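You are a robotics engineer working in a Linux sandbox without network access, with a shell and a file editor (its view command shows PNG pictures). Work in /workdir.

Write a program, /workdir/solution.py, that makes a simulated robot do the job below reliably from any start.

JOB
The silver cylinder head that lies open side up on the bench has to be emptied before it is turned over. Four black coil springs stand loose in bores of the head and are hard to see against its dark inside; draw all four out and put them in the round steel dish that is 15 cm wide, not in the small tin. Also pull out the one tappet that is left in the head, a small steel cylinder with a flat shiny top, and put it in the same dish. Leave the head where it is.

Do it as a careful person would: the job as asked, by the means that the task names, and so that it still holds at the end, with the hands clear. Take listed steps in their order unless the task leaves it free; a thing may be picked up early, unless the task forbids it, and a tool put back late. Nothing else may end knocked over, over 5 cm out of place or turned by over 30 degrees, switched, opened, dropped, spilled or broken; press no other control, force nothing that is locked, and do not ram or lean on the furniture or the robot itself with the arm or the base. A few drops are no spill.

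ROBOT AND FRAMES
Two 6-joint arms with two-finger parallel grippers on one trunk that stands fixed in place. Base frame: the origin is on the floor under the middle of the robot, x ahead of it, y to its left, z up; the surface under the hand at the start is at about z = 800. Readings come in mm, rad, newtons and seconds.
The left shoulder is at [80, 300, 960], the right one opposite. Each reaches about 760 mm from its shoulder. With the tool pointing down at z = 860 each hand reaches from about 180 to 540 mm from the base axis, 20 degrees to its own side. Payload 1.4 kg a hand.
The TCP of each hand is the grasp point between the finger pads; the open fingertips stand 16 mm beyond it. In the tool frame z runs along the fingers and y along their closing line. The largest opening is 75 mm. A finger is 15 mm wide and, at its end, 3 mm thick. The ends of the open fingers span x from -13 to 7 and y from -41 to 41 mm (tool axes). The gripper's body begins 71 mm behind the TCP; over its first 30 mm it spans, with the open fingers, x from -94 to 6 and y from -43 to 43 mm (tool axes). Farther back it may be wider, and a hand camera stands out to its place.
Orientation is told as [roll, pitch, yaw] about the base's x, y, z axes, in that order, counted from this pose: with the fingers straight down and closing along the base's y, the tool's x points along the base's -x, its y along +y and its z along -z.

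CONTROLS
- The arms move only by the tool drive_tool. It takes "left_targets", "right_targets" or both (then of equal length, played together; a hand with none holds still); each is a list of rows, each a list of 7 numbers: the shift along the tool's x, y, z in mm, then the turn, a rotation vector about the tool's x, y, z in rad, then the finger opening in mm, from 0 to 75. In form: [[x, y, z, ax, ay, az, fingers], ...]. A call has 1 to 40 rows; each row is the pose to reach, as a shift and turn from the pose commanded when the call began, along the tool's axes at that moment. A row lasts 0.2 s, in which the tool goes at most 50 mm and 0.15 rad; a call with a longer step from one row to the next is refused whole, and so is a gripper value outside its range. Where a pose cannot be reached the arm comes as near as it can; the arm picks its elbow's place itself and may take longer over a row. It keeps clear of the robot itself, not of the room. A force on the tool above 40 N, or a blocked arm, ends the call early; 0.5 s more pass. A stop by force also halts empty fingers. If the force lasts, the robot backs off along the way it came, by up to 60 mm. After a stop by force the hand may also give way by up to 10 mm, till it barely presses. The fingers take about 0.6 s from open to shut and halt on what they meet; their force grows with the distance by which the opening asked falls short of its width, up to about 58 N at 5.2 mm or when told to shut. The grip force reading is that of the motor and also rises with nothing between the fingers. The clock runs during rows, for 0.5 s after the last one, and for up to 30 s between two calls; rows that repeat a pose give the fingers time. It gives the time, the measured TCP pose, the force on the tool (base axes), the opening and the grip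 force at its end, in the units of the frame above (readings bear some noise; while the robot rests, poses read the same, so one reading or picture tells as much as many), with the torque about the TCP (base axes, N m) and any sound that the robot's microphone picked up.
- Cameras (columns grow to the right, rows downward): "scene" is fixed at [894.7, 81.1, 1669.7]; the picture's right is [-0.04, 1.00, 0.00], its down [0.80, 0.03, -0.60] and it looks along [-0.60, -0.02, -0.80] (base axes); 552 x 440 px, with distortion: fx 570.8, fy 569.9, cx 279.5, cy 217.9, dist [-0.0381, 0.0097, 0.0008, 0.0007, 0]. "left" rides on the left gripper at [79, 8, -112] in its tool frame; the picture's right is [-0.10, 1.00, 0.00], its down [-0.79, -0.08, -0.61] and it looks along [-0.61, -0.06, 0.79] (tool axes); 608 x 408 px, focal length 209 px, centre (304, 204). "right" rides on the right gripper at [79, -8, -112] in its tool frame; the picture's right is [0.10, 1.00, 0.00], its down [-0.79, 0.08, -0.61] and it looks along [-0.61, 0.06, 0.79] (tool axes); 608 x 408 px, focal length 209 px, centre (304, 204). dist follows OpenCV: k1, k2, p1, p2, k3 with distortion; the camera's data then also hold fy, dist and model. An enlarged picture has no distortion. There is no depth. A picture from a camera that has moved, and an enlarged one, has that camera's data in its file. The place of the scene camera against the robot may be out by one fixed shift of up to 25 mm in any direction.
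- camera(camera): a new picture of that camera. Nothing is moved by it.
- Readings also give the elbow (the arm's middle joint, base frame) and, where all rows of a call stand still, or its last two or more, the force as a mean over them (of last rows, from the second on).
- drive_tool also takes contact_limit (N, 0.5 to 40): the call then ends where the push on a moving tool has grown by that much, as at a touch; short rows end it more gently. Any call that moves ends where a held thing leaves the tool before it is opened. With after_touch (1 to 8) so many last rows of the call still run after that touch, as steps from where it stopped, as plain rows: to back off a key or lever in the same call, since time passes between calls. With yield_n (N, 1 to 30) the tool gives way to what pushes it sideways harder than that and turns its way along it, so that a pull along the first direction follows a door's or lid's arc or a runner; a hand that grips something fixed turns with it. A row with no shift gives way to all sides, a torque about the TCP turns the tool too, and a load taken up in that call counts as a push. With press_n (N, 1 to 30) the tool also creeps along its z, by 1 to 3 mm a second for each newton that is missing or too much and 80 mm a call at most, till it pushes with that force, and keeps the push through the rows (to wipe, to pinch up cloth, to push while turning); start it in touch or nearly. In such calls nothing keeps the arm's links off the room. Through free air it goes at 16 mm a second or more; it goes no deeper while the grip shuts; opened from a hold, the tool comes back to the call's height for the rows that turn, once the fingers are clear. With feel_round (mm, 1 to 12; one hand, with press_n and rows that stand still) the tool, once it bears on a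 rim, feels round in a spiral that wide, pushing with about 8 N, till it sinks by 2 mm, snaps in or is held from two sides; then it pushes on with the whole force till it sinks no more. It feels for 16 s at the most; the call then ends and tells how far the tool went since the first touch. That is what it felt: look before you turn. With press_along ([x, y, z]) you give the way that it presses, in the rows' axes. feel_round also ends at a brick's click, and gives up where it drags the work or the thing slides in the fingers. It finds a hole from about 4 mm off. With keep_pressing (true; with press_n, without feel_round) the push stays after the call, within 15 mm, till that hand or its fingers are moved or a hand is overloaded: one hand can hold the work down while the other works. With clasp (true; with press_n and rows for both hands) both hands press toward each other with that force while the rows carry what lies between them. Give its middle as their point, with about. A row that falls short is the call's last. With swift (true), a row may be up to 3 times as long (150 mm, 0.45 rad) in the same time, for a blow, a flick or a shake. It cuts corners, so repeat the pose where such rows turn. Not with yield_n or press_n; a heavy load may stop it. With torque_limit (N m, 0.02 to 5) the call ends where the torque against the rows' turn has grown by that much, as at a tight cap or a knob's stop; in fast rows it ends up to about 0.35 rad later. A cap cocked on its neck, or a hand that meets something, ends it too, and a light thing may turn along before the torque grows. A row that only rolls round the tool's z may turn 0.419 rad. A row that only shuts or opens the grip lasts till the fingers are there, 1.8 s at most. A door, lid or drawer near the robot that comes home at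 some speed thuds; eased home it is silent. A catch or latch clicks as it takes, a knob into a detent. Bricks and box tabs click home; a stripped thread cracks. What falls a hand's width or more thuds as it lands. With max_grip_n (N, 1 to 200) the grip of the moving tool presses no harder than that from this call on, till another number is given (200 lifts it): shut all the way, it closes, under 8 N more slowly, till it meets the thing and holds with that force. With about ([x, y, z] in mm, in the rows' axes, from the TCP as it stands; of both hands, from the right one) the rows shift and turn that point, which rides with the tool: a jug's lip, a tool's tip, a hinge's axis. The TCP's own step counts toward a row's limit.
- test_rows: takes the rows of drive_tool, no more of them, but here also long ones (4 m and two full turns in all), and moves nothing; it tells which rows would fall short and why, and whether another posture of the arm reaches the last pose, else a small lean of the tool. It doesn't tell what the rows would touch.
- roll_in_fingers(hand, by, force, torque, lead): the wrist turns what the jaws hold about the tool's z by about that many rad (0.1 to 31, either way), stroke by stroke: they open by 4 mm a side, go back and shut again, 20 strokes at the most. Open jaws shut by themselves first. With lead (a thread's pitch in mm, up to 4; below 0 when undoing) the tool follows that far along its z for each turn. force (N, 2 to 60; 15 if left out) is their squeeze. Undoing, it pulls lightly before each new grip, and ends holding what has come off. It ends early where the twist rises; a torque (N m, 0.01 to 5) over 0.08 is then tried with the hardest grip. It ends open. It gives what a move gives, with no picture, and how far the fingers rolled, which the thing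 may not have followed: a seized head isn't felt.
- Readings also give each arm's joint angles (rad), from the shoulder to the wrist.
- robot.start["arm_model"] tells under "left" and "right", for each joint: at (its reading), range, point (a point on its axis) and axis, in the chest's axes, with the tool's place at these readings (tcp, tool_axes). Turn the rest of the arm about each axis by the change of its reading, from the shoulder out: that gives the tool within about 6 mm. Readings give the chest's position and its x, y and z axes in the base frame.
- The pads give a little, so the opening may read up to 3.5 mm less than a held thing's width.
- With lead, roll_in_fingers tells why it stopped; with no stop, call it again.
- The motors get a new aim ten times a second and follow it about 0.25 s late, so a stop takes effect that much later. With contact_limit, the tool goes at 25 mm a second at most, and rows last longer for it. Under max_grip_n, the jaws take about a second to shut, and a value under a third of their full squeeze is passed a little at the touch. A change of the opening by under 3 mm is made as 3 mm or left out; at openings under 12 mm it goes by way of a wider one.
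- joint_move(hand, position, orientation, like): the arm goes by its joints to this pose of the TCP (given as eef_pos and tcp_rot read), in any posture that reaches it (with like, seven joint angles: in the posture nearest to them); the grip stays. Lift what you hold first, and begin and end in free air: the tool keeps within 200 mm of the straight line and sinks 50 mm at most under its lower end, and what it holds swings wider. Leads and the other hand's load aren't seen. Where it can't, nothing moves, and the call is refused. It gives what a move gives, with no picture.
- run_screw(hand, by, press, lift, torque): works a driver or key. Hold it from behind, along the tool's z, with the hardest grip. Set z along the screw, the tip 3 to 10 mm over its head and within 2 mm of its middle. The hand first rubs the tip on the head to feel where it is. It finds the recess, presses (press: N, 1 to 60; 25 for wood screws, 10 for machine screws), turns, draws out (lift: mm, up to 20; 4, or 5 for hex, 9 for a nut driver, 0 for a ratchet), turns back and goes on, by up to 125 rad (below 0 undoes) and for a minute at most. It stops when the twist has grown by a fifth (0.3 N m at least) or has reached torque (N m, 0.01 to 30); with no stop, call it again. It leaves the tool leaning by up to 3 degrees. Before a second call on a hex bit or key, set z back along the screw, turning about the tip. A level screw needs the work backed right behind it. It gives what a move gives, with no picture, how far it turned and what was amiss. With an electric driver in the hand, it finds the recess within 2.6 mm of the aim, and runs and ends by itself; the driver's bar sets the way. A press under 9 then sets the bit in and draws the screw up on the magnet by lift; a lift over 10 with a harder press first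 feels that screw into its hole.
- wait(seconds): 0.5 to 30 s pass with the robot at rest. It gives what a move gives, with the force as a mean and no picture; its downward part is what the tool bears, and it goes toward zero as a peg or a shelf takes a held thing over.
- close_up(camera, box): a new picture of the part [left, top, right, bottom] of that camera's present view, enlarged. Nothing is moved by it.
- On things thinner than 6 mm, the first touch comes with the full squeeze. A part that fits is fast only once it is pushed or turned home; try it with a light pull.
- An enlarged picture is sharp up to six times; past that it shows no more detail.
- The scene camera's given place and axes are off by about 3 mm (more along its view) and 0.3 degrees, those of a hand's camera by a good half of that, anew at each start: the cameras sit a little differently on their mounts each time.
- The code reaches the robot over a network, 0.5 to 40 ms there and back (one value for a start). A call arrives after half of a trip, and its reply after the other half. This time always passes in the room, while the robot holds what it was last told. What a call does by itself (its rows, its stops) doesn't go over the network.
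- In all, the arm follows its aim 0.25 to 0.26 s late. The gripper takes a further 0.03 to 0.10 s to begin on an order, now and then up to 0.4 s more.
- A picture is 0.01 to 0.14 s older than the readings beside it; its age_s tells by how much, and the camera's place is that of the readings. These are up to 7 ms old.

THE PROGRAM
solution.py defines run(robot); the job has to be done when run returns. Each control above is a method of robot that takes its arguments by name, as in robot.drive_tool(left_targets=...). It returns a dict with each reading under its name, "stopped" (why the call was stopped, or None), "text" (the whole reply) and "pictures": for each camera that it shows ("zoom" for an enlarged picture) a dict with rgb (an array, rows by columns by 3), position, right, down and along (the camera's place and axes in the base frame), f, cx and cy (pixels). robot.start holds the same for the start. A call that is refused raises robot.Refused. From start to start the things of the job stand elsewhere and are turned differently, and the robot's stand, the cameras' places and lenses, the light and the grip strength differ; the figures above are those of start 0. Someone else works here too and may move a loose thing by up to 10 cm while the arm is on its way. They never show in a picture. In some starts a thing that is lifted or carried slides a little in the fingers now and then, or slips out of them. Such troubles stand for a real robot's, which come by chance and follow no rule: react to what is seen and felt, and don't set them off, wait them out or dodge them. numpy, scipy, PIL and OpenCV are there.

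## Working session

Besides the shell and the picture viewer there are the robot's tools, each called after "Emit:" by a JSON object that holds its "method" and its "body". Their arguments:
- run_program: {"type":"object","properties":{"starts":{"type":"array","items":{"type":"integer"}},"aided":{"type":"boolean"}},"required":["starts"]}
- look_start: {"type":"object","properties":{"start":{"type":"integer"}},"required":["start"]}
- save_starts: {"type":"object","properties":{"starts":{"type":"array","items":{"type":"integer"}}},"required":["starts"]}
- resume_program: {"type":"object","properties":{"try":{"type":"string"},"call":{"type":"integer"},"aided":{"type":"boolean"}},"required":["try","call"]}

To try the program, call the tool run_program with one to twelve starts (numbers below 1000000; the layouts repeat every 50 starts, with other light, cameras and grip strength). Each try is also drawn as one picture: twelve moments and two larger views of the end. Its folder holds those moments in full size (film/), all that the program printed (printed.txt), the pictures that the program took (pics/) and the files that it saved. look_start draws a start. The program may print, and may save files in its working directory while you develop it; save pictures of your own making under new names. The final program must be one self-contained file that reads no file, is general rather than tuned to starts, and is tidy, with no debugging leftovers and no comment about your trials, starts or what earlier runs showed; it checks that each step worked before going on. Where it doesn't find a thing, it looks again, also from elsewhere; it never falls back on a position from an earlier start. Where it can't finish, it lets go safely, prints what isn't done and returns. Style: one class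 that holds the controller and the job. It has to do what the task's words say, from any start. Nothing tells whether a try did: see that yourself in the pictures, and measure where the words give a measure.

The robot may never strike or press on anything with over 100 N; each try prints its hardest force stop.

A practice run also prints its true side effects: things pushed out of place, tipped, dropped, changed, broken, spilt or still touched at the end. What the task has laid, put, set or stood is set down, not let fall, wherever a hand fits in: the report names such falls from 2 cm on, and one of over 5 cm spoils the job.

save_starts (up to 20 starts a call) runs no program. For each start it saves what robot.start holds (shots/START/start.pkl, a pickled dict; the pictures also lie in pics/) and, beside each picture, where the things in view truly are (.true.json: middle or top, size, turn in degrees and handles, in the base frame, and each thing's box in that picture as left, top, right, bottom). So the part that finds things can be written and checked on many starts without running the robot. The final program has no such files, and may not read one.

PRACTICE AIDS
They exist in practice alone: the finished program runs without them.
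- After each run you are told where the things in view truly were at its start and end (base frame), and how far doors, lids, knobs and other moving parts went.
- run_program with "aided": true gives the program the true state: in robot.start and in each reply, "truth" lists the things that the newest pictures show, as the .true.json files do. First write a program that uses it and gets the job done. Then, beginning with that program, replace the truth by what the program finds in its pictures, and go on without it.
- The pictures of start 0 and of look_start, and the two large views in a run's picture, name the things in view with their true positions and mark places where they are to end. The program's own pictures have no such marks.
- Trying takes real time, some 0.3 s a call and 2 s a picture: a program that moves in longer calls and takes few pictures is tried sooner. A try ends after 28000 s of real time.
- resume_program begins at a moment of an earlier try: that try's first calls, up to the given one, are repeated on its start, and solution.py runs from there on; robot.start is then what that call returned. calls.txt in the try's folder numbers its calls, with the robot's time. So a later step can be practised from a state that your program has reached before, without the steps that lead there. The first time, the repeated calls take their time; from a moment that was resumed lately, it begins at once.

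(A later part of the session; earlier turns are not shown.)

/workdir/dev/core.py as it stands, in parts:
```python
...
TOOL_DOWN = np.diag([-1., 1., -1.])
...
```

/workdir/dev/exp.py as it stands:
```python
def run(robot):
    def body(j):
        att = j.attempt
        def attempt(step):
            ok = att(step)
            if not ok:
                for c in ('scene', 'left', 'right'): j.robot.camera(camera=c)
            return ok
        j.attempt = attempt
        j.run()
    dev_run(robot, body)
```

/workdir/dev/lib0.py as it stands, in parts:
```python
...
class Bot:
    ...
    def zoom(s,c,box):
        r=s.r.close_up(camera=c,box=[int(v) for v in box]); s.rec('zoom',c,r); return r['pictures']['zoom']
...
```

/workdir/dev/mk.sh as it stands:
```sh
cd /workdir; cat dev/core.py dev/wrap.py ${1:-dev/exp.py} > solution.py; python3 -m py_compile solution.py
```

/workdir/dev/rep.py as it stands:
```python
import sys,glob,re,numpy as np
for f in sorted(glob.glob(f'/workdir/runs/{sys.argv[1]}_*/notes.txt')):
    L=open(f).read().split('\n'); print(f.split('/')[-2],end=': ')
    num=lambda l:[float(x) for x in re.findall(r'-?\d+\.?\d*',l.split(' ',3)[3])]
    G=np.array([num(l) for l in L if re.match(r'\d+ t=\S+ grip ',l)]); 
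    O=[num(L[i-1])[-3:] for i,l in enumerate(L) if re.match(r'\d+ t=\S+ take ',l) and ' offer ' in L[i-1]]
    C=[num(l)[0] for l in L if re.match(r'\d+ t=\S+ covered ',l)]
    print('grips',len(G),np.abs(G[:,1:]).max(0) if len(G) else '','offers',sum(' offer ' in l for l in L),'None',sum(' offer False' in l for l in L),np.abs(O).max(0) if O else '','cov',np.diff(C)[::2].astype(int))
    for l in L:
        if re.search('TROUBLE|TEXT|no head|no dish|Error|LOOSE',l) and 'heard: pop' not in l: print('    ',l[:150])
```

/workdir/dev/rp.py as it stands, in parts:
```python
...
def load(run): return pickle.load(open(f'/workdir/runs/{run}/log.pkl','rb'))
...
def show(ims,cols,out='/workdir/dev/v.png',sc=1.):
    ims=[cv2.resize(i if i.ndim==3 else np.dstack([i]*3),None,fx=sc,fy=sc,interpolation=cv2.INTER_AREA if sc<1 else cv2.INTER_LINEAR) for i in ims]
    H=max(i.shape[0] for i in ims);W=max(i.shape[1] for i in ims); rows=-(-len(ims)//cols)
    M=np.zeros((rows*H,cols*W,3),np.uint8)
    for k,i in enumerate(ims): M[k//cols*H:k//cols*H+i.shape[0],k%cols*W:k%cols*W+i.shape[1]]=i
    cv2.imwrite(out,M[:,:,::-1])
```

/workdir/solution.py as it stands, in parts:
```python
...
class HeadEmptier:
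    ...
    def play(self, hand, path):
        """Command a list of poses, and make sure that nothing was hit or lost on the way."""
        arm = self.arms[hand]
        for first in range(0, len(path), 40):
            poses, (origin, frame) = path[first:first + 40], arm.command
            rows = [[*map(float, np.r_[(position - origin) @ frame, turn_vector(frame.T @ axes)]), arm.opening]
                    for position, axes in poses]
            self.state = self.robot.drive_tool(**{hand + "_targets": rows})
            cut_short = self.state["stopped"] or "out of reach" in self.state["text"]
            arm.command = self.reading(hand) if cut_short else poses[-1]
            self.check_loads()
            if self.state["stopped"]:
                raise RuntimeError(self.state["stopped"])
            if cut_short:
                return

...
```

Emit:
{"method": "run_program", "body": {"starts": [30,31,32,33,34]}}

```text
start 30: the program ran to its end; ended at 530 s after 325 calls; force stops 0; side effects: none; picture: runs/027_start30/film.png
truly, at the start (base frame, mm): valve spring middle [483.0, -196.0, 916.0], turned -90.0 degrees; spring dish top [453.0, 264.0, 814.0], turned 22.0 degrees; valve spring middle [483.0, -142.0, 916.0], turned -90.0 degrees; valve spring middle [483.0, -108.0, 916.0], turned -90.0 degrees; valve spring middle [483.0, -56.0, 916.0], turned -90.0 degrees; number one tappet middle [482.0, -21.0, 907.0], turned -90.0 degrees; spring dish middle [453.0, 264.0, 821.0], turned 22.0 degrees; twin-cam cylinder head middle [488.0, -170.0, 880.0], turned -90.0 degrees; cotton rag middle [751.0, 557.0, 817.0], its own corners [[822.0, 660.0, 801.0], [843.0, 517.0, 801.0], [763.0, 592.0, 847.0], [615.0, 662.0, 801.0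]], 23% lying open
truly, at the end (base frame, mm): valve spring middle [453.0, 302.0, 835.0], turned -158.0 degrees; spring dish top [453.0, 264.0, 814.0], turned 22.0 degrees; valve spring middle [449.0, 226.0, 835.0], turned -165.0 degrees; valve spring middle [490.0, 283.0, 835.0], turned -139.0 degrees; valve spring middle [483.0, 239.0, 835.0], turned -164.0 degrees; number one tappet middle [427.0, 268.0, 826.0], turned -123.0 degrees; twin-cam cylinder head middle [488.0, -170.0, 880.0], turned -90.0 degrees; spring dish middle [453.0, 264.0, 821.0], turned 22.0 degrees; stripped engine middle [858.0, -428.0, 1102.0], turned -115.0 degrees
truly, parts that move: flywheel turns from 0 (shut) to 360 (open) degrees: -0 at the start, -0 to -0 on the way, -0 at the end
Done: all five parts are in the dish.

start 31: the program ran to its end; ended at 602 s after 345 calls; force stops 0; side effects: none; picture: runs/027_start31/film.png
truly, at the start (base frame, mm): valve spring middle [533.0, -246.0, 916.0], turned -90.0 degrees; spring dish top [615.0, 220.0, 814.0], turned -171.0 degrees; valve spring middle [533.0, -192.0, 916.0], turned -90.0 degrees; valve spring middle [533.0, -158.0, 916.0], turned -90.0 degrees; valve spring middle [533.0, -106.0, 916.0], turned -90.0 degrees; number one tappet middle [532.0, -71.0, 907.0], turned -90.0 degrees; twin-cam cylinder head middle [538.0, -220.0, 880.0], turned -90.0 degrees; spring dish middle [615.0, 220.0, 821.0], turned -171.0 degrees
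truly, at the end (base frame, mm): valve spring middle [533.0, -246.0, 916.0], turned -90.0 degrees; spring dish top [615.0, 220.0, 814.0], turned -171.0 degrees; valve spring middle [533.0, -192.0, 916.0], turned -90.0 degrees; valve spring middle [641.0, 194.0, 835.0], turned 163.0 degrees; valve spring middle [534.0, -72.0, 930.0], turned -83.0 degrees; number one tappet middle [532.0, -71.0, 907.0], turned -90.0 degrees; twin-cam cylinder head middle [538.0, -220.0, 880.0], turned -90.0 degrees; spring dish middle [615.0, 220.0, 821.0], turned -171.0 degrees
Setback: a spring slipped out of the right hand
Setback: the fingers did not get hold of a spring
Setback: the fingers did not get hold of a spring
Setback: a spring slipped out of the right hand
Setback: the left hand could not take the spring over
Setback: the left hand could not take the spring over
Setback: the left hand could not take the spring over
Setback: the left hand could not take the spring over
Setback: the left hand could not take the spring over
Setback: the left hand could not take the spring over
Not done. Not seen in the dish: spring, spring, spring, tappet.

start 32: the program ran to its end; ended at 516 s after 316 calls; force stops 0; side effects: none; picture: runs/027_start32/film.png
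truly, at the start (base frame, mm): valve spring middle [483.0, -196.0, 916.0], turned -90.0 degrees; spring dish top [621.0, 241.0, 814.0], turned -67.0 degrees; valve spring middle [483.0, -142.0, 916.0], turned -90.0 degrees; valve spring middle [483.0, -108.0, 916.0], turned -90.0 degrees; valve spring middle [483.0, -56.0, 916.0], turned -90.0 degrees; number one tappet middle [482.0, -21.0, 907.0], turned -90.0 degrees; spring dish middle [621.0, 241.0, 821.0], turned -67.0 degrees; twin-cam cylinder head middle [488.0, -170.0, 880.0], turned -90.0 degrees; cotton rag middle [751.0, 557.0, 817.0], its own corners [[822.0, 660.0, 801.0], [843.0, 517.0, 801.0], [763.0, 592.0, 847.0], [615.0, 662.0, 801.0]], 23% lying open
truly, at the end (base frame, mm): valve spring middle [622.0, 279.0, 835.0], turned -161.0 degrees; spring dish top [621.0, 241.0, 814.0], turned -67.0 degrees; valve spring middle [614.0, 203.0, 835.0], turned -162.0 degrees; valve spring middle [656.0, 260.0, 835.0], turned -140.0 degrees; valve spring middle [653.0, 216.0, 835.0], turned -167.0 degrees; number one tappet middle [594.0, 245.0, 826.0], turned -128.0 degrees; twin-cam cylinder head middle [488.0, -170.0, 880.0], turned -90.0 degrees; spring dish middle [621.0, 241.0, 821.0], turned -67.0 degrees; stripped engine middle [858.0, -428.0, 1102.0], turned -115.0 degrees
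truly, parts that move: degreaser bottle trigger turns from 0 (shut) to 20 (open) degrees: -0 at the start, -0 to -0 on the way, -0 at the end; flywheel turns from 0 (shut) to 360 (open) degrees: -0 at the start, -0 to -0 on the way, -0 at the end
Done: all five parts are in the dish.

start 33: the program ran to its end; ended at 521 s after 330 calls; force stops 0; side effects: none; picture: runs/027_start33/film.png
truly, at the start (base frame, mm): valve spring middle [533.0, -196.0, 916.0], turned -90.0 degrees; spring dish top [636.0, 295.0, 814.0], turned -132.0 degrees; valve spring middle [533.0, -142.0, 916.0], turned -90.0 degrees; valve spring middle [533.0, -108.0, 916.0], turned -90.0 degrees; valve spring middle [533.0, -56.0, 916.0], turned -90.0 degrees; number one tappet middle [532.0, -21.0, 907.0], turned -90.0 degrees; twin-cam cylinder head middle [538.0, -170.0, 880.0], turned -90.0 degrees; spring dish middle [636.0, 295.0, 821.0], turned -132.0 degrees
truly, at the end (base frame, mm): valve spring middle [630.0, 332.0, 835.0], turned -150.0 degrees; spring dish top [636.0, 295.0, 814.0], turned -132.0 degrees; valve spring middle [635.0, 256.0, 835.0], turned -170.0 degrees; valve spring middle [669.0, 317.0, 835.0], turned -135.0 degrees; valve spring middle [672.0, 275.0, 835.0], turned -161.0 degrees; number one tappet middle [611.0, 297.0, 826.0], turned -125.0 degrees; twin-cam cylinder head middle [538.0, -170.0, 880.0], turned -90.0 degrees; spring dish middle [636.0, 295.0, 821.0], turned -132.0 degrees
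truly, parts that move: flywheel turns from 0 (shut) to 360 (open) degrees: -0 at the start, -0 to -0 on the way, -0 at the end
Done: all five parts are in the dish.

start 34: the program ran to its end; ended at 518 s after 326 calls; force stops 0; side effects: none; picture: runs/027_start34/film.png
truly, at the start (base frame, mm): valve spring middle [533.0, -196.0, 916.0], turned -90.0 degrees; spring dish top [475.0, 242.0, 814.0], turned -1.0 degrees; valve spring middle [533.0, -142.0, 916.0], turned -90.0 degrees; valve spring middle [533.0, -108.0, 916.0], turned -90.0 degrees; valve spring middle [533.0, -56.0, 916.0], turned -90.0 degrees; number one tappet middle [532.0, -21.0, 907.0], turned -90.0 degrees; spring dish middle [475.0, 242.0, 821.0], turned -1.0 degrees; twin-cam cylinder head middle [538.0, -170.0, 880.0], turned -90.0 degrees
truly, at the end (base frame, mm): valve spring middle [474.0, 280.0, 835.0], turned -159.0 degrees; spring dish top [475.0, 242.0, 814.0], turned -1.0 degrees; valve spring middle [463.0, 203.0, 835.0], turned -169.0 degrees; valve spring middle [507.0, 265.0, 835.0], turned -142.0 degrees; valve spring middle [502.0, 215.0, 835.0], turned -169.0 degrees; number one tappet middle [451.0, 247.0, 826.0], turned -130.0 degrees; spring dish middle [475.0, 242.0, 821.0], turned -1.0 degrees; twin-cam cylinder head middle [538.0, -170.0, 880.0], turned -90.0 degrees
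truly, parts that move: flywheel turns from 0 (shut) to 360 (open) degrees: -0 at the start, -0 to -0 on the way, -0 at the end
Done: all five parts are in the dish.
```

```bash
cd /workdir; cmp solution.py dev/final_v1.py && echo same; ls runs/027_start31 runs/027_start31/pics | head -30; ls runs/027_start31/pics | wc -l; sed -n 1,130p runs/027_start31/calls.txt | tr '\n' ';' | sed 's/drive_tool/d/g; s/ s / /g' | cut -c1-2500
```

```text
same
runs/027_start31:
calls.txt
film
film.png
pics
printed.txt
solution.py

runs/027_start31/pics:
000_left.json
000_left.png
000_right.json
000_right.png
000_scene.json
000_scene.png
005_zoom.json
005_zoom.png
010_zoom.json
010_zoom.png
014_left.json
014_left.png
018_right.json
018_right.png
022_right.json
022_right.png
024_zoom.json
024_zoom.png
028_right.json
028_right.png
032_right.json
152
1 1.6 d;2 9.1 d;3 10.1 wait;4 10.1 close_up;5 11.6 d;6 19.3 d;7 20.3 wait;8 20.3 close_up;9 28.1 d;10 29.1 wait;11 29.1 camera;12 37.6 d;13 38.7 wait;14 38.7 camera;15 53.5 d;16 54.5 wait;17 54.5 camera;18 56.3 wait;19 56.3 close_up;20 58.3 d;21 59.3 wait;22 59.3 camera;23 61.0 d;24 62.3 d;25 63.3 wait;26 63.3 camera;27 64.7 d;28 65.7 wait;29 65.7 camera;30 66.9 d;31 67.8 d;32 68.5 d;33 69.2 d;34 70.3 d;35 72.2 d;36 74.4 d;37 79.1 d;38 82.4 d;39 86.4 d;40 87.4 wait;41 87.5 camera;42 89.3 wait;43 89.3 close_up;44 91.6 d;45 92.6 wait;46 92.6 camera;47 94.3 d;48 95.6 d;49 96.6 wait;50 96.6 camera;51 98.1 d;52 99.1 wait;53 99.1 camera;54 100.4 d;55 101.3 d;56 102.4 d;57 103.7 d;58 104.8 d;59 105.7 d;60 106.6 d;61 108.1 d;62 109.6 d;63 113.9 d;64 115.0 d;65 119.4 d;66 120.4 wait;67 120.4 camera;68 122.0 wait;69 122.0 close_up;70 124.4 d;71 125.4 wait;72 126.4 wait;73 126.4 camera;74 128.1 d;75 129.4 d;76 130.4 wait;77 130.4 camera;78 132.0 d;79 133.0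 wait;80 133.0 camera;81 134.3 d;82 135.0 d;83 136.1 d;84 137.0 d;85 138.1 d;86 139.2 d;87 140.1 d;88 141.6 d;89 142.8 d;90 147.5 d;91 148.6 d;92 153.0 d;93 154.0 wait;94 154.0 camera;95 155.8 wait;96 155.8 close_up;97 159.1 d;98 160.1 wait;99 160.1 camera;100 161.6 d;101 162.9 d;102 163.9 wait;103 163.9 camera;104 165.4 d;105 166.4 wait;106 166.4 camera;107 167.6 d;108 168.7 d;109 169.6 d;110 170.5 d;111 171.6 d;112 173.8 d;113 174.9 d;114 175.6 d;115 181.2 d;116 182.3 d;117 186.2 d;118 187.2 wait;119 187.2 camera;120 189.0 wait;121 189.0 close_up;122 191.8 d;123 192.8 wait;124 192.8 camera;125 194.7 d;126 196.0 d;127 197.0 wait;128 197.0 camera;129 198.4 d;130 199.4 wait;
```

View /workdir/runs/027_start31/film.png

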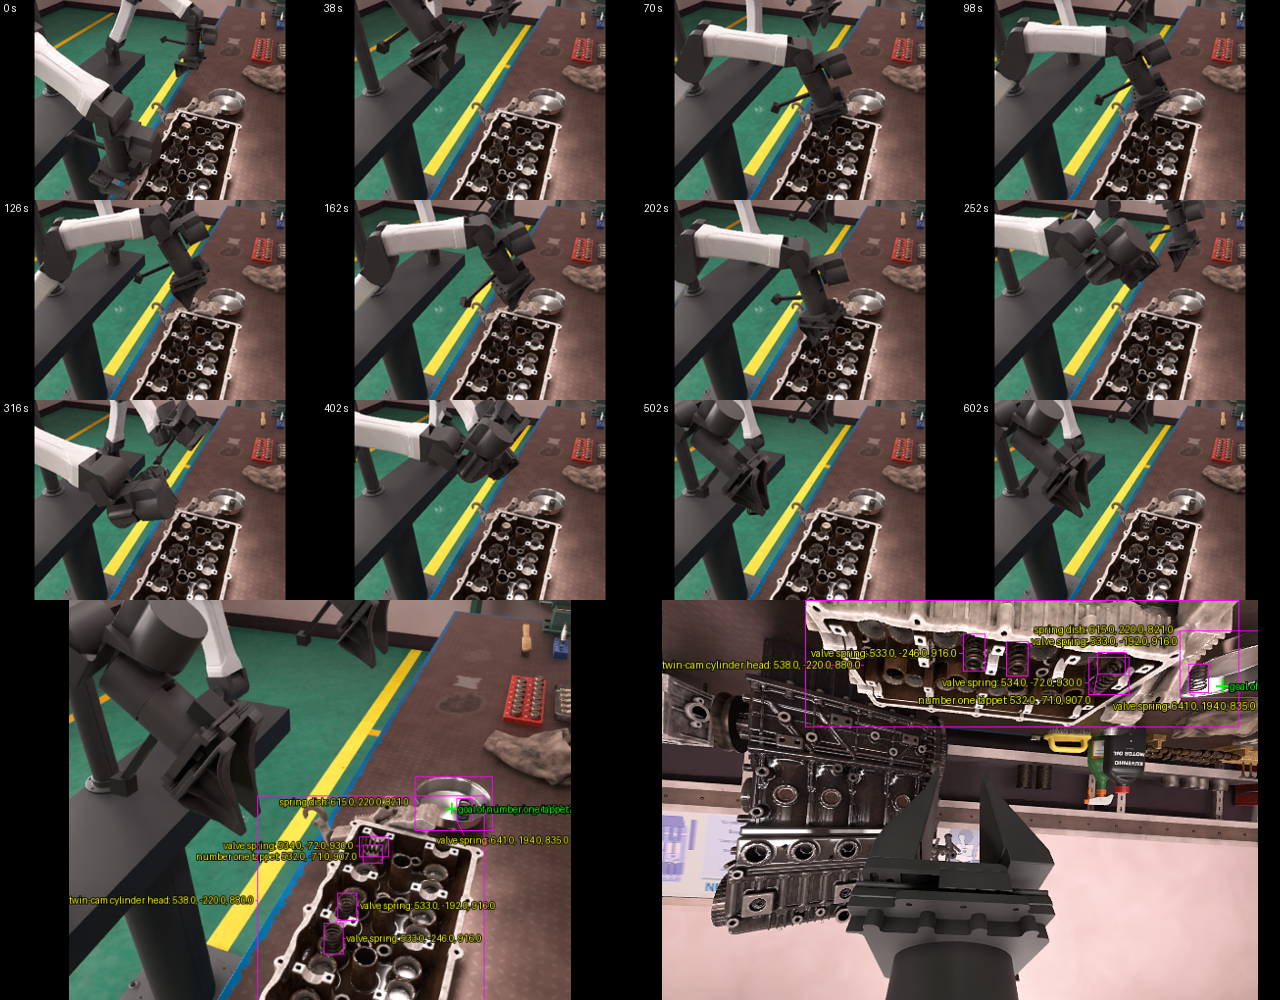

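```bash
cd /workdir; ls runs/027_start31/pics/*zoom.png | sed 's/.*\///; s/_zoom.png//' | tr '\n' ' '; cd dev; python3 - <<'E'
from rp import *
import glob
F=sorted(glob.glob('/workdir/runs/027_start31/pics/*zoom.png'))
ims=[]
for f in F[2:7]+F[14:15]+F[-8:-7]+F[-4:-2]:
    im=cv2.imread(f)[:,:,::-1].copy(); cv2.putText(im,f[-12:-9],(10,30),0,1,(255,255,0),2); ims.append(im)
show(ims,3,sc=.68)
E
cd ..; bash dev/mk.sh
```

```text
005 010 024 053 084 115 143 168 172 175 178 181 192 206 211 236 239 242 245 255 258 261 264 273 276 280 283 302 326 329 332 335 344 347 350 353 362 365 369 372 
```

View /workdir/dev/v.png

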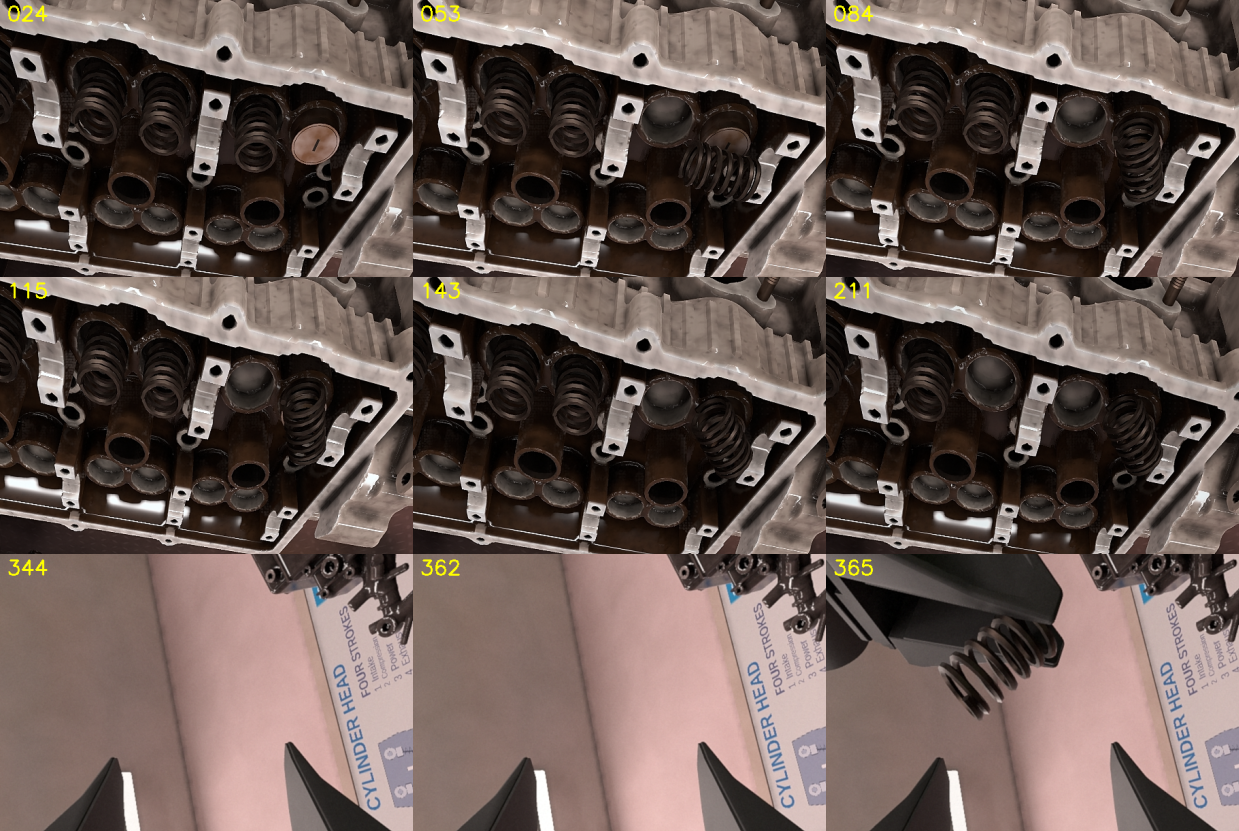

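Emit:
{"method": "run_program", "body": {"starts": [31], "aided": true}}

```text
start 31: the program ran to its end; ended at 515 s after 326 calls; force stops 0; side effects: none; picture: runs/028_start31/film.png
truly, at the start (base frame, mm): valve spring middle [533.0, -246.0, 916.0], turned -90.0 degrees; spring dish top [615.0, 220.0, 814.0], turned -171.0 degrees; valve spring middle [533.0, -192.0, 916.0], turned -90.0 degrees; valve spring middle [533.0, -158.0, 916.0], turned -90.0 degrees; valve spring middle [533.0, -106.0, 916.0], turned -90.0 degrees; number one tappet middle [532.0, -71.0, 907.0], turned -90.0 degrees; twin-cam cylinder head middle [538.0, -220.0, 880.0], turned -90.0 degrees; spring dish middle [615.0, 220.0, 821.0], turned -171.0 degrees
truly, at the end (base frame, mm): valve spring middle [621.0, 266.0, 835.0], turned -153.0 degrees; spring dish top [615.0, 221.0, 814.0], turned -170.0 degrees; valve spring middle [606.0, 184.0, 835.0], turned -176.0 degrees; valve spring middle [635.0, 234.0, 825.0], turned -173.0 degrees; valve spring middle [645.0, 197.0, 835.0], turned -168.0 degrees; number one tappet middle [592.0, 226.0, 826.0], turned -130.0 degrees; twin-cam cylinder head middle [538.0, -220.0, 880.0], turned -90.0 degrees; spring dish middle [615.0, 221.0, 821.0], turned -170.0 degrees
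truly, parts that move: flywheel turns from 0 (shut) to 360 (open) degrees: -0 at the start, -0 to -0 on the way, -0 at the end
Done: all five parts are in the dish.
```

```bash
cd /workdir; python3 dev/rep.py 028; grep -E " grasp | grip |offer|take|lower|covered|TEXT|mount" runs/028_start31/notes.txt | cut -c1-120 | head -80
```

```text
028_start31: grips 5 [1.92 1.09 1.81] offers 18 None 0 [2.1 3.1 0.8] cov [ 669 1119 1118 1277 1253]
4 t=10.2 mount right [ 0.49 -1.12 -0.55] 0.83
8 t=20.4 mount left [-3.4  3.4  2.5] 0.76
19 t=56.7 grasp 6 1.95 0.45 [-0.32  0.95  0.  ] [0. 0. 1.] 0.45
35 t=71.7 grip 22.80 [ 0.25  0.15 -1.17]
45 t=96.5 offer [12.3 -4.9 -0.7] [-33.3 -13.4   6.1]
48 t=99.2 offer [13.4 -4.7 -1.5] [-10.8  -7.7   3.9]
51 t=101.4 offer [12.9 -4.4 -2.8] [-2.1 -1.4 -0.3]
52 t=102.7 take 23.10 22.80
60 t=118.5 covered 0.00
64 t=125.6 lower [ 0.5  0.7 35.6] [-1.6  0.9  1.4]
65 t=127.3 lower [ 0.4 -1.2  7.4] [1.4 0.4 2.3]
66 t=128.2 lower [ 0.65 -0.93  0.61] [0.3 1.2 1. ]
73 t=136.8 covered 669.50
78 t=145.5 grasp 5 1.37 0.55 [0.22 0.98 0.  ] [0. 0. 1.] 0.55
95 t=162.5 grip 22.40 [ 0.81  0.3  -1.1 ]
105 t=185.6 offer [ 5.5 -5.3 -3.2] [-27.  -26.   -6.7]
108 t=188.2 offer [ 7.  -6.1 -2.6] [-11.9  -5.    0.2]
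111 t=190.2 offer [ 6.5 -5.8 -3. ] [-2.8 -1.6 -0.7]
114 t=192.0 offer [ 7.2 -6.2 -2.5] [-0.58 -0.64  0.67]
115 t=193.5 take 21.40 21.80
123 t=208.9 covered 669.75
127 t=215.6 lower [ 1.6  0.6 31.4] [-4.   0.5  1.1]
128 t=217.1 lower [1.  0.1 7.6] [-0.7 -0.2  0.8]
129 t=218.0 lower [-0.01  0.44 -0.52] [ 0.6 -0.1  1.5]
136 t=226.8 covered 1789.00
141 t=235.2 grasp 4 1.86 0.45 [-0.28  0.96  0.  ] [0. 0. 1.] 0.45
157 t=251.0 grip 22.80 [1.92 0.56 1.81]
167 t=274.3 offer [ 7.9 -5.5 -6.4] [-26.7 -22.6   1.3]
170 t=276.9 offer [ 8.1 -5.9 -7.2] [-11.   -6.4   0.8]
173 t=278.9 offer [ 8.8 -6.3 -6.2] [-2.1 -0.7 -0.8]
174 t=280.4 take 22.40 22.40
182 t=296.1 covered 1792.00
186 t=302.7 lower [ 2.8  1.9 44.6] [ 0.  -0.3  0.7]
187 t=304.6 lower [ 0.6 -1.9  8.7] [0.7 0.4 2. ]
188 t=305.5 lower [ 0.05 -1.45 -0.44] [ 0.1 -0.5  1.2]
195 t=314.6 covered 2910.25
205 t=328.5 grasp 3 1.60 0.45 [-0.41  0.91  0.  ] [0. 0. 1.] 0.45
220 t=344.0 grip 23.10 [ 0.65 -0.35  0.79]
230 t=367.6 offer [ 6.7 -6.2 -4.6] [-26.1 -19.8  -3. ]
233 t=370.1 offer [ 6.5 -6.9 -5.2] [-11.5  -5.8  -1.3]
236 t=372.1 offer [ 5.3 -6.5 -6.4] [-0.8 -4.1  0.2]
239 t=374.0 offer [ 6.8 -6.9 -5.4] [-0.8  3.1 -0. ]
240 t=375.4 take 23.10 23.10
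248 t=390.9 covered 2906.00
252 t=397.6 lower [ 2.9  0.3 44.3] [ 3.  -0.6  2.2]
253 t=399.5 lower [20.1 -1.3 37.7] [-0.1 -0.1  6.2]
254 t=401.6 lower [ 2.8  7.6 -5.7] [1.  1.4 6. ]
261 t=411.3 covered 4183.00
267 t=420.6 grasp 7 1.14 0.70 [-0.84  0.54  0.  ] [0. 0. 1.] 0.70
283 t=437.7 grip 26.70 [-0.3   1.09 -0.3 ]
284 TEXT heard: pop
293 t=462.4 offer [ 9.3 -4.3 -3.2] [-23.9 -15.6   0.1]
296 t=464.9 offer [ 4.8 -6.1 -2.1] [-9.6 -7.5 -4.3]
299 t=467.1 offer [ 3.8 -5.6 -3.9] [-2.2 -3.3  0.2]
302 t=469.0 offer [ 3.7 -5.6 -4.1] [ 0.09 -0.41  0.63]
303 t=470.4 take 26.40 26.70
311 t=485.9 covered 4184.75
315 t=493.0 lower [ 2.9 -0.2 44.4] [-0.4  0.3  1.5]
316 t=494.9 lower [0.7 1.3 8. ] [-1.2 -1.4  2.1]
317 t=495.8 lower [ 0.7   0.39 -1.05] [-0.5  0.1  1.1]
324 t=505.2 covered 5438.25
```

```bash
cd /workdir/dev; cat > t4.py <<'E'
from rp import *
L=load(sys.argv[1])
last={}
for e in L:
    r=e['reply']
    if e['call']!='drive_tool': continue
    for h in ('right','left'):
        if h+'_targets' in e['kw'] and e['kw'][h+'_targets'][0][6]==0:
            p=np.array(r[h+'_eef_pos']); T=[t for t in r.get('truth') or [] if t['name'] in('valve spring','number one tappet') and np.linalg.norm(np.array(t['centre'])-p)<60]
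            T.sort(key=lambda t:np.linalg.norm(np.array(t['centre'])-p))
            A=Rotation.from_euler('xyz',r[h+'_tcp_rot']).as_matrix()@TOOL_DOWN
            if T: print(e['n'],h[0],r[h+'_opening'],r[h+'_finger_force'],(np.array(T[0]['centre'])-p)@A,T[0]['tilt'],end=' | ')
    if e['n']%60==0: print()
E
python3 t4.py 028_start31 | cut -c1-1500
```

```text
35 r 22.8 50.1 [ 9.1  0.3 23.6] 0 | 36 r 22.8 50.4 [ 9.   0.3 23.1] 1 | 37 r 22.8 49.7 [ 9.1 -0.2 23.6] 0 | 38 r 22.8 50.0 [ 3.9  4.5 19.2] 88 | 43 r 22.8 50.3 [ 2.1  4.5 16.2] 89 | 46 r 22.8 50.4 [ 1.4  4.1 17.4] 89 | 49 r 22.8 50.2 [ 1.6  4.  16.6] 89 | 52 l 23.1 50.3 [ 7.8  4.  16.2] 92 | 55 l 23.1 49.1 [ 5.8  0.1 16.1] 172 | 56 l 23.1 49.7 [ 4.3 -0.1 15.2] 164 | 61 l 23.1 50.2 [ 6.   3.3 15.5] 179 | 64 l 23.1 49.7 [ 5.8  2.8 15.8] 179 | 65 l 23.1 49.4 [ 5.6  2.7 15.7] 179 | 66 l 23.1 50.2 [ 5.8  2.4 15.8] 179 | 95 r 22.4 49.8 [ 9.3 -0.4 23.5] 0 | 96 r 22.4 49.8 [ 9.6 -0.6 23.8] 1 | 97 r 22.4 49.8 [ 9.  -0.7 23.2] 1 | 98 r 22.4 50.2 [ 6.3  3.8 18.2] 89 | 103 r 22.4 49.6 [ 3.8  4.2 16.8] 90 | 106 r 22.4 50.2 [ 4.   4.2 16.4] 90 | 109 r 22.4 49.4 [ 3.7  3.6 16.5] 90 | 112 r 22.4 50.0 [ 3.9  4.3 16.6] 90 | 115 l 21.4 49.9 [11.3  4.4 13. ] 91 | 118 l 21.4 50.0 [10.9 -0.4  9.1] 160 | 119 l 21.4 50.6 [10.6 -0.4  9. ] 155 | 124 l 21.4 50.0 [11.   0.7  9.2] 168 | 127 l 21.4 49.7 [10.9  0.3  8.5] 168 | 128 l 21.4 49.6 [11.4  0.7  8.4] 168 | 129 l 21.4 50.1 [11.3  0.4  8.3] 168 | 157 r 22.8 50.2 [11.2 -0.4 25.1] 0 | 158 r 22.8 50.5 [11.2 -0.2 24.9] 0 | 159 r 22.4 49.6 [11.1 -0.4 24.7] 3 | 160 r 22.4 50.1 [ 5.2  4.2 21.5] 87 | 165 r 22.4 50.2 [ 3.8  4.7 19.6] 88 | 168 r 22.4 49.8 [ 3.6  4.2 19.4] 89 | 171 r 22.4 49.5 [ 2.9  3.9 19. ] 88 | 174 l 22.4 49.8 [ 9.9  4.5 15.7] 90 | 177 l 22.4 49.9 [ 7.5 -0.2 14.4] 171 | 178 l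 22.4 49.2 [ 6.3 -0.2 15. ] 166 | 183 l 22.4 50.4 [ 7.4  3.2 15.6
243 l 23.1 50.2 [ 1.4 -0.7 17. ] 171 | 244 l 23.1 50.2 [ 1.  -0.6 17.3] 166 | 249 l 23.1 50.4 [ 2.  -0.4 16.6] 176 | 252 l 23.1 50.1 [ 1.8 -0.5 16.7] 178 | 253 l 23.1 50.4 [ 0.3 -0.  15.3] 177 | 254 l 23.1 49.6 [-0.1  3.  15. ] 177 | 283 r 26.7 49.9 [11.5  1.7 16. ] 0 | 284 r 26.7 49.8 [11.2  2.8 16.8] 2 | 285 r 26.7 49.4 [11.3  2.6 16. ] 1 | 286 r 26.7 49.4 [ 3.8  3.2 14.8] 90 | 291 r 26.7 50.3 [ 1.3  3.6 13.3] 91 | 294 r 26.7 50.5 [ 0.4  3.1 13.7] 91 | 297 r 26.7 50.4 [ 0.8  2.9 13.8] 91 | 300 r 26.7 50.1 [ 1.1  2.9 14.2] 91 | 
303 l 26.4 49.9 [ 6.1  4.3 13.6] 91 | 306 l 26.4 50.2 [ 4.2 -0.1 13.4] 171 | 307 l 26.4 50.6 [ 3.3 -1.4 13.6] 166 | 312 l 26.4 50.5 [ 4.3 -0.  13.6] 178 | 315 l 26.4 50.6 [ 3.6 -0.2 12.6] 179 | 316 l 26.4 49.7 [ 3.9 -0.6 13.1] 179 | 317 l 26.4 50.0 [ 3.9  0.3 12.9] 179 | 
```

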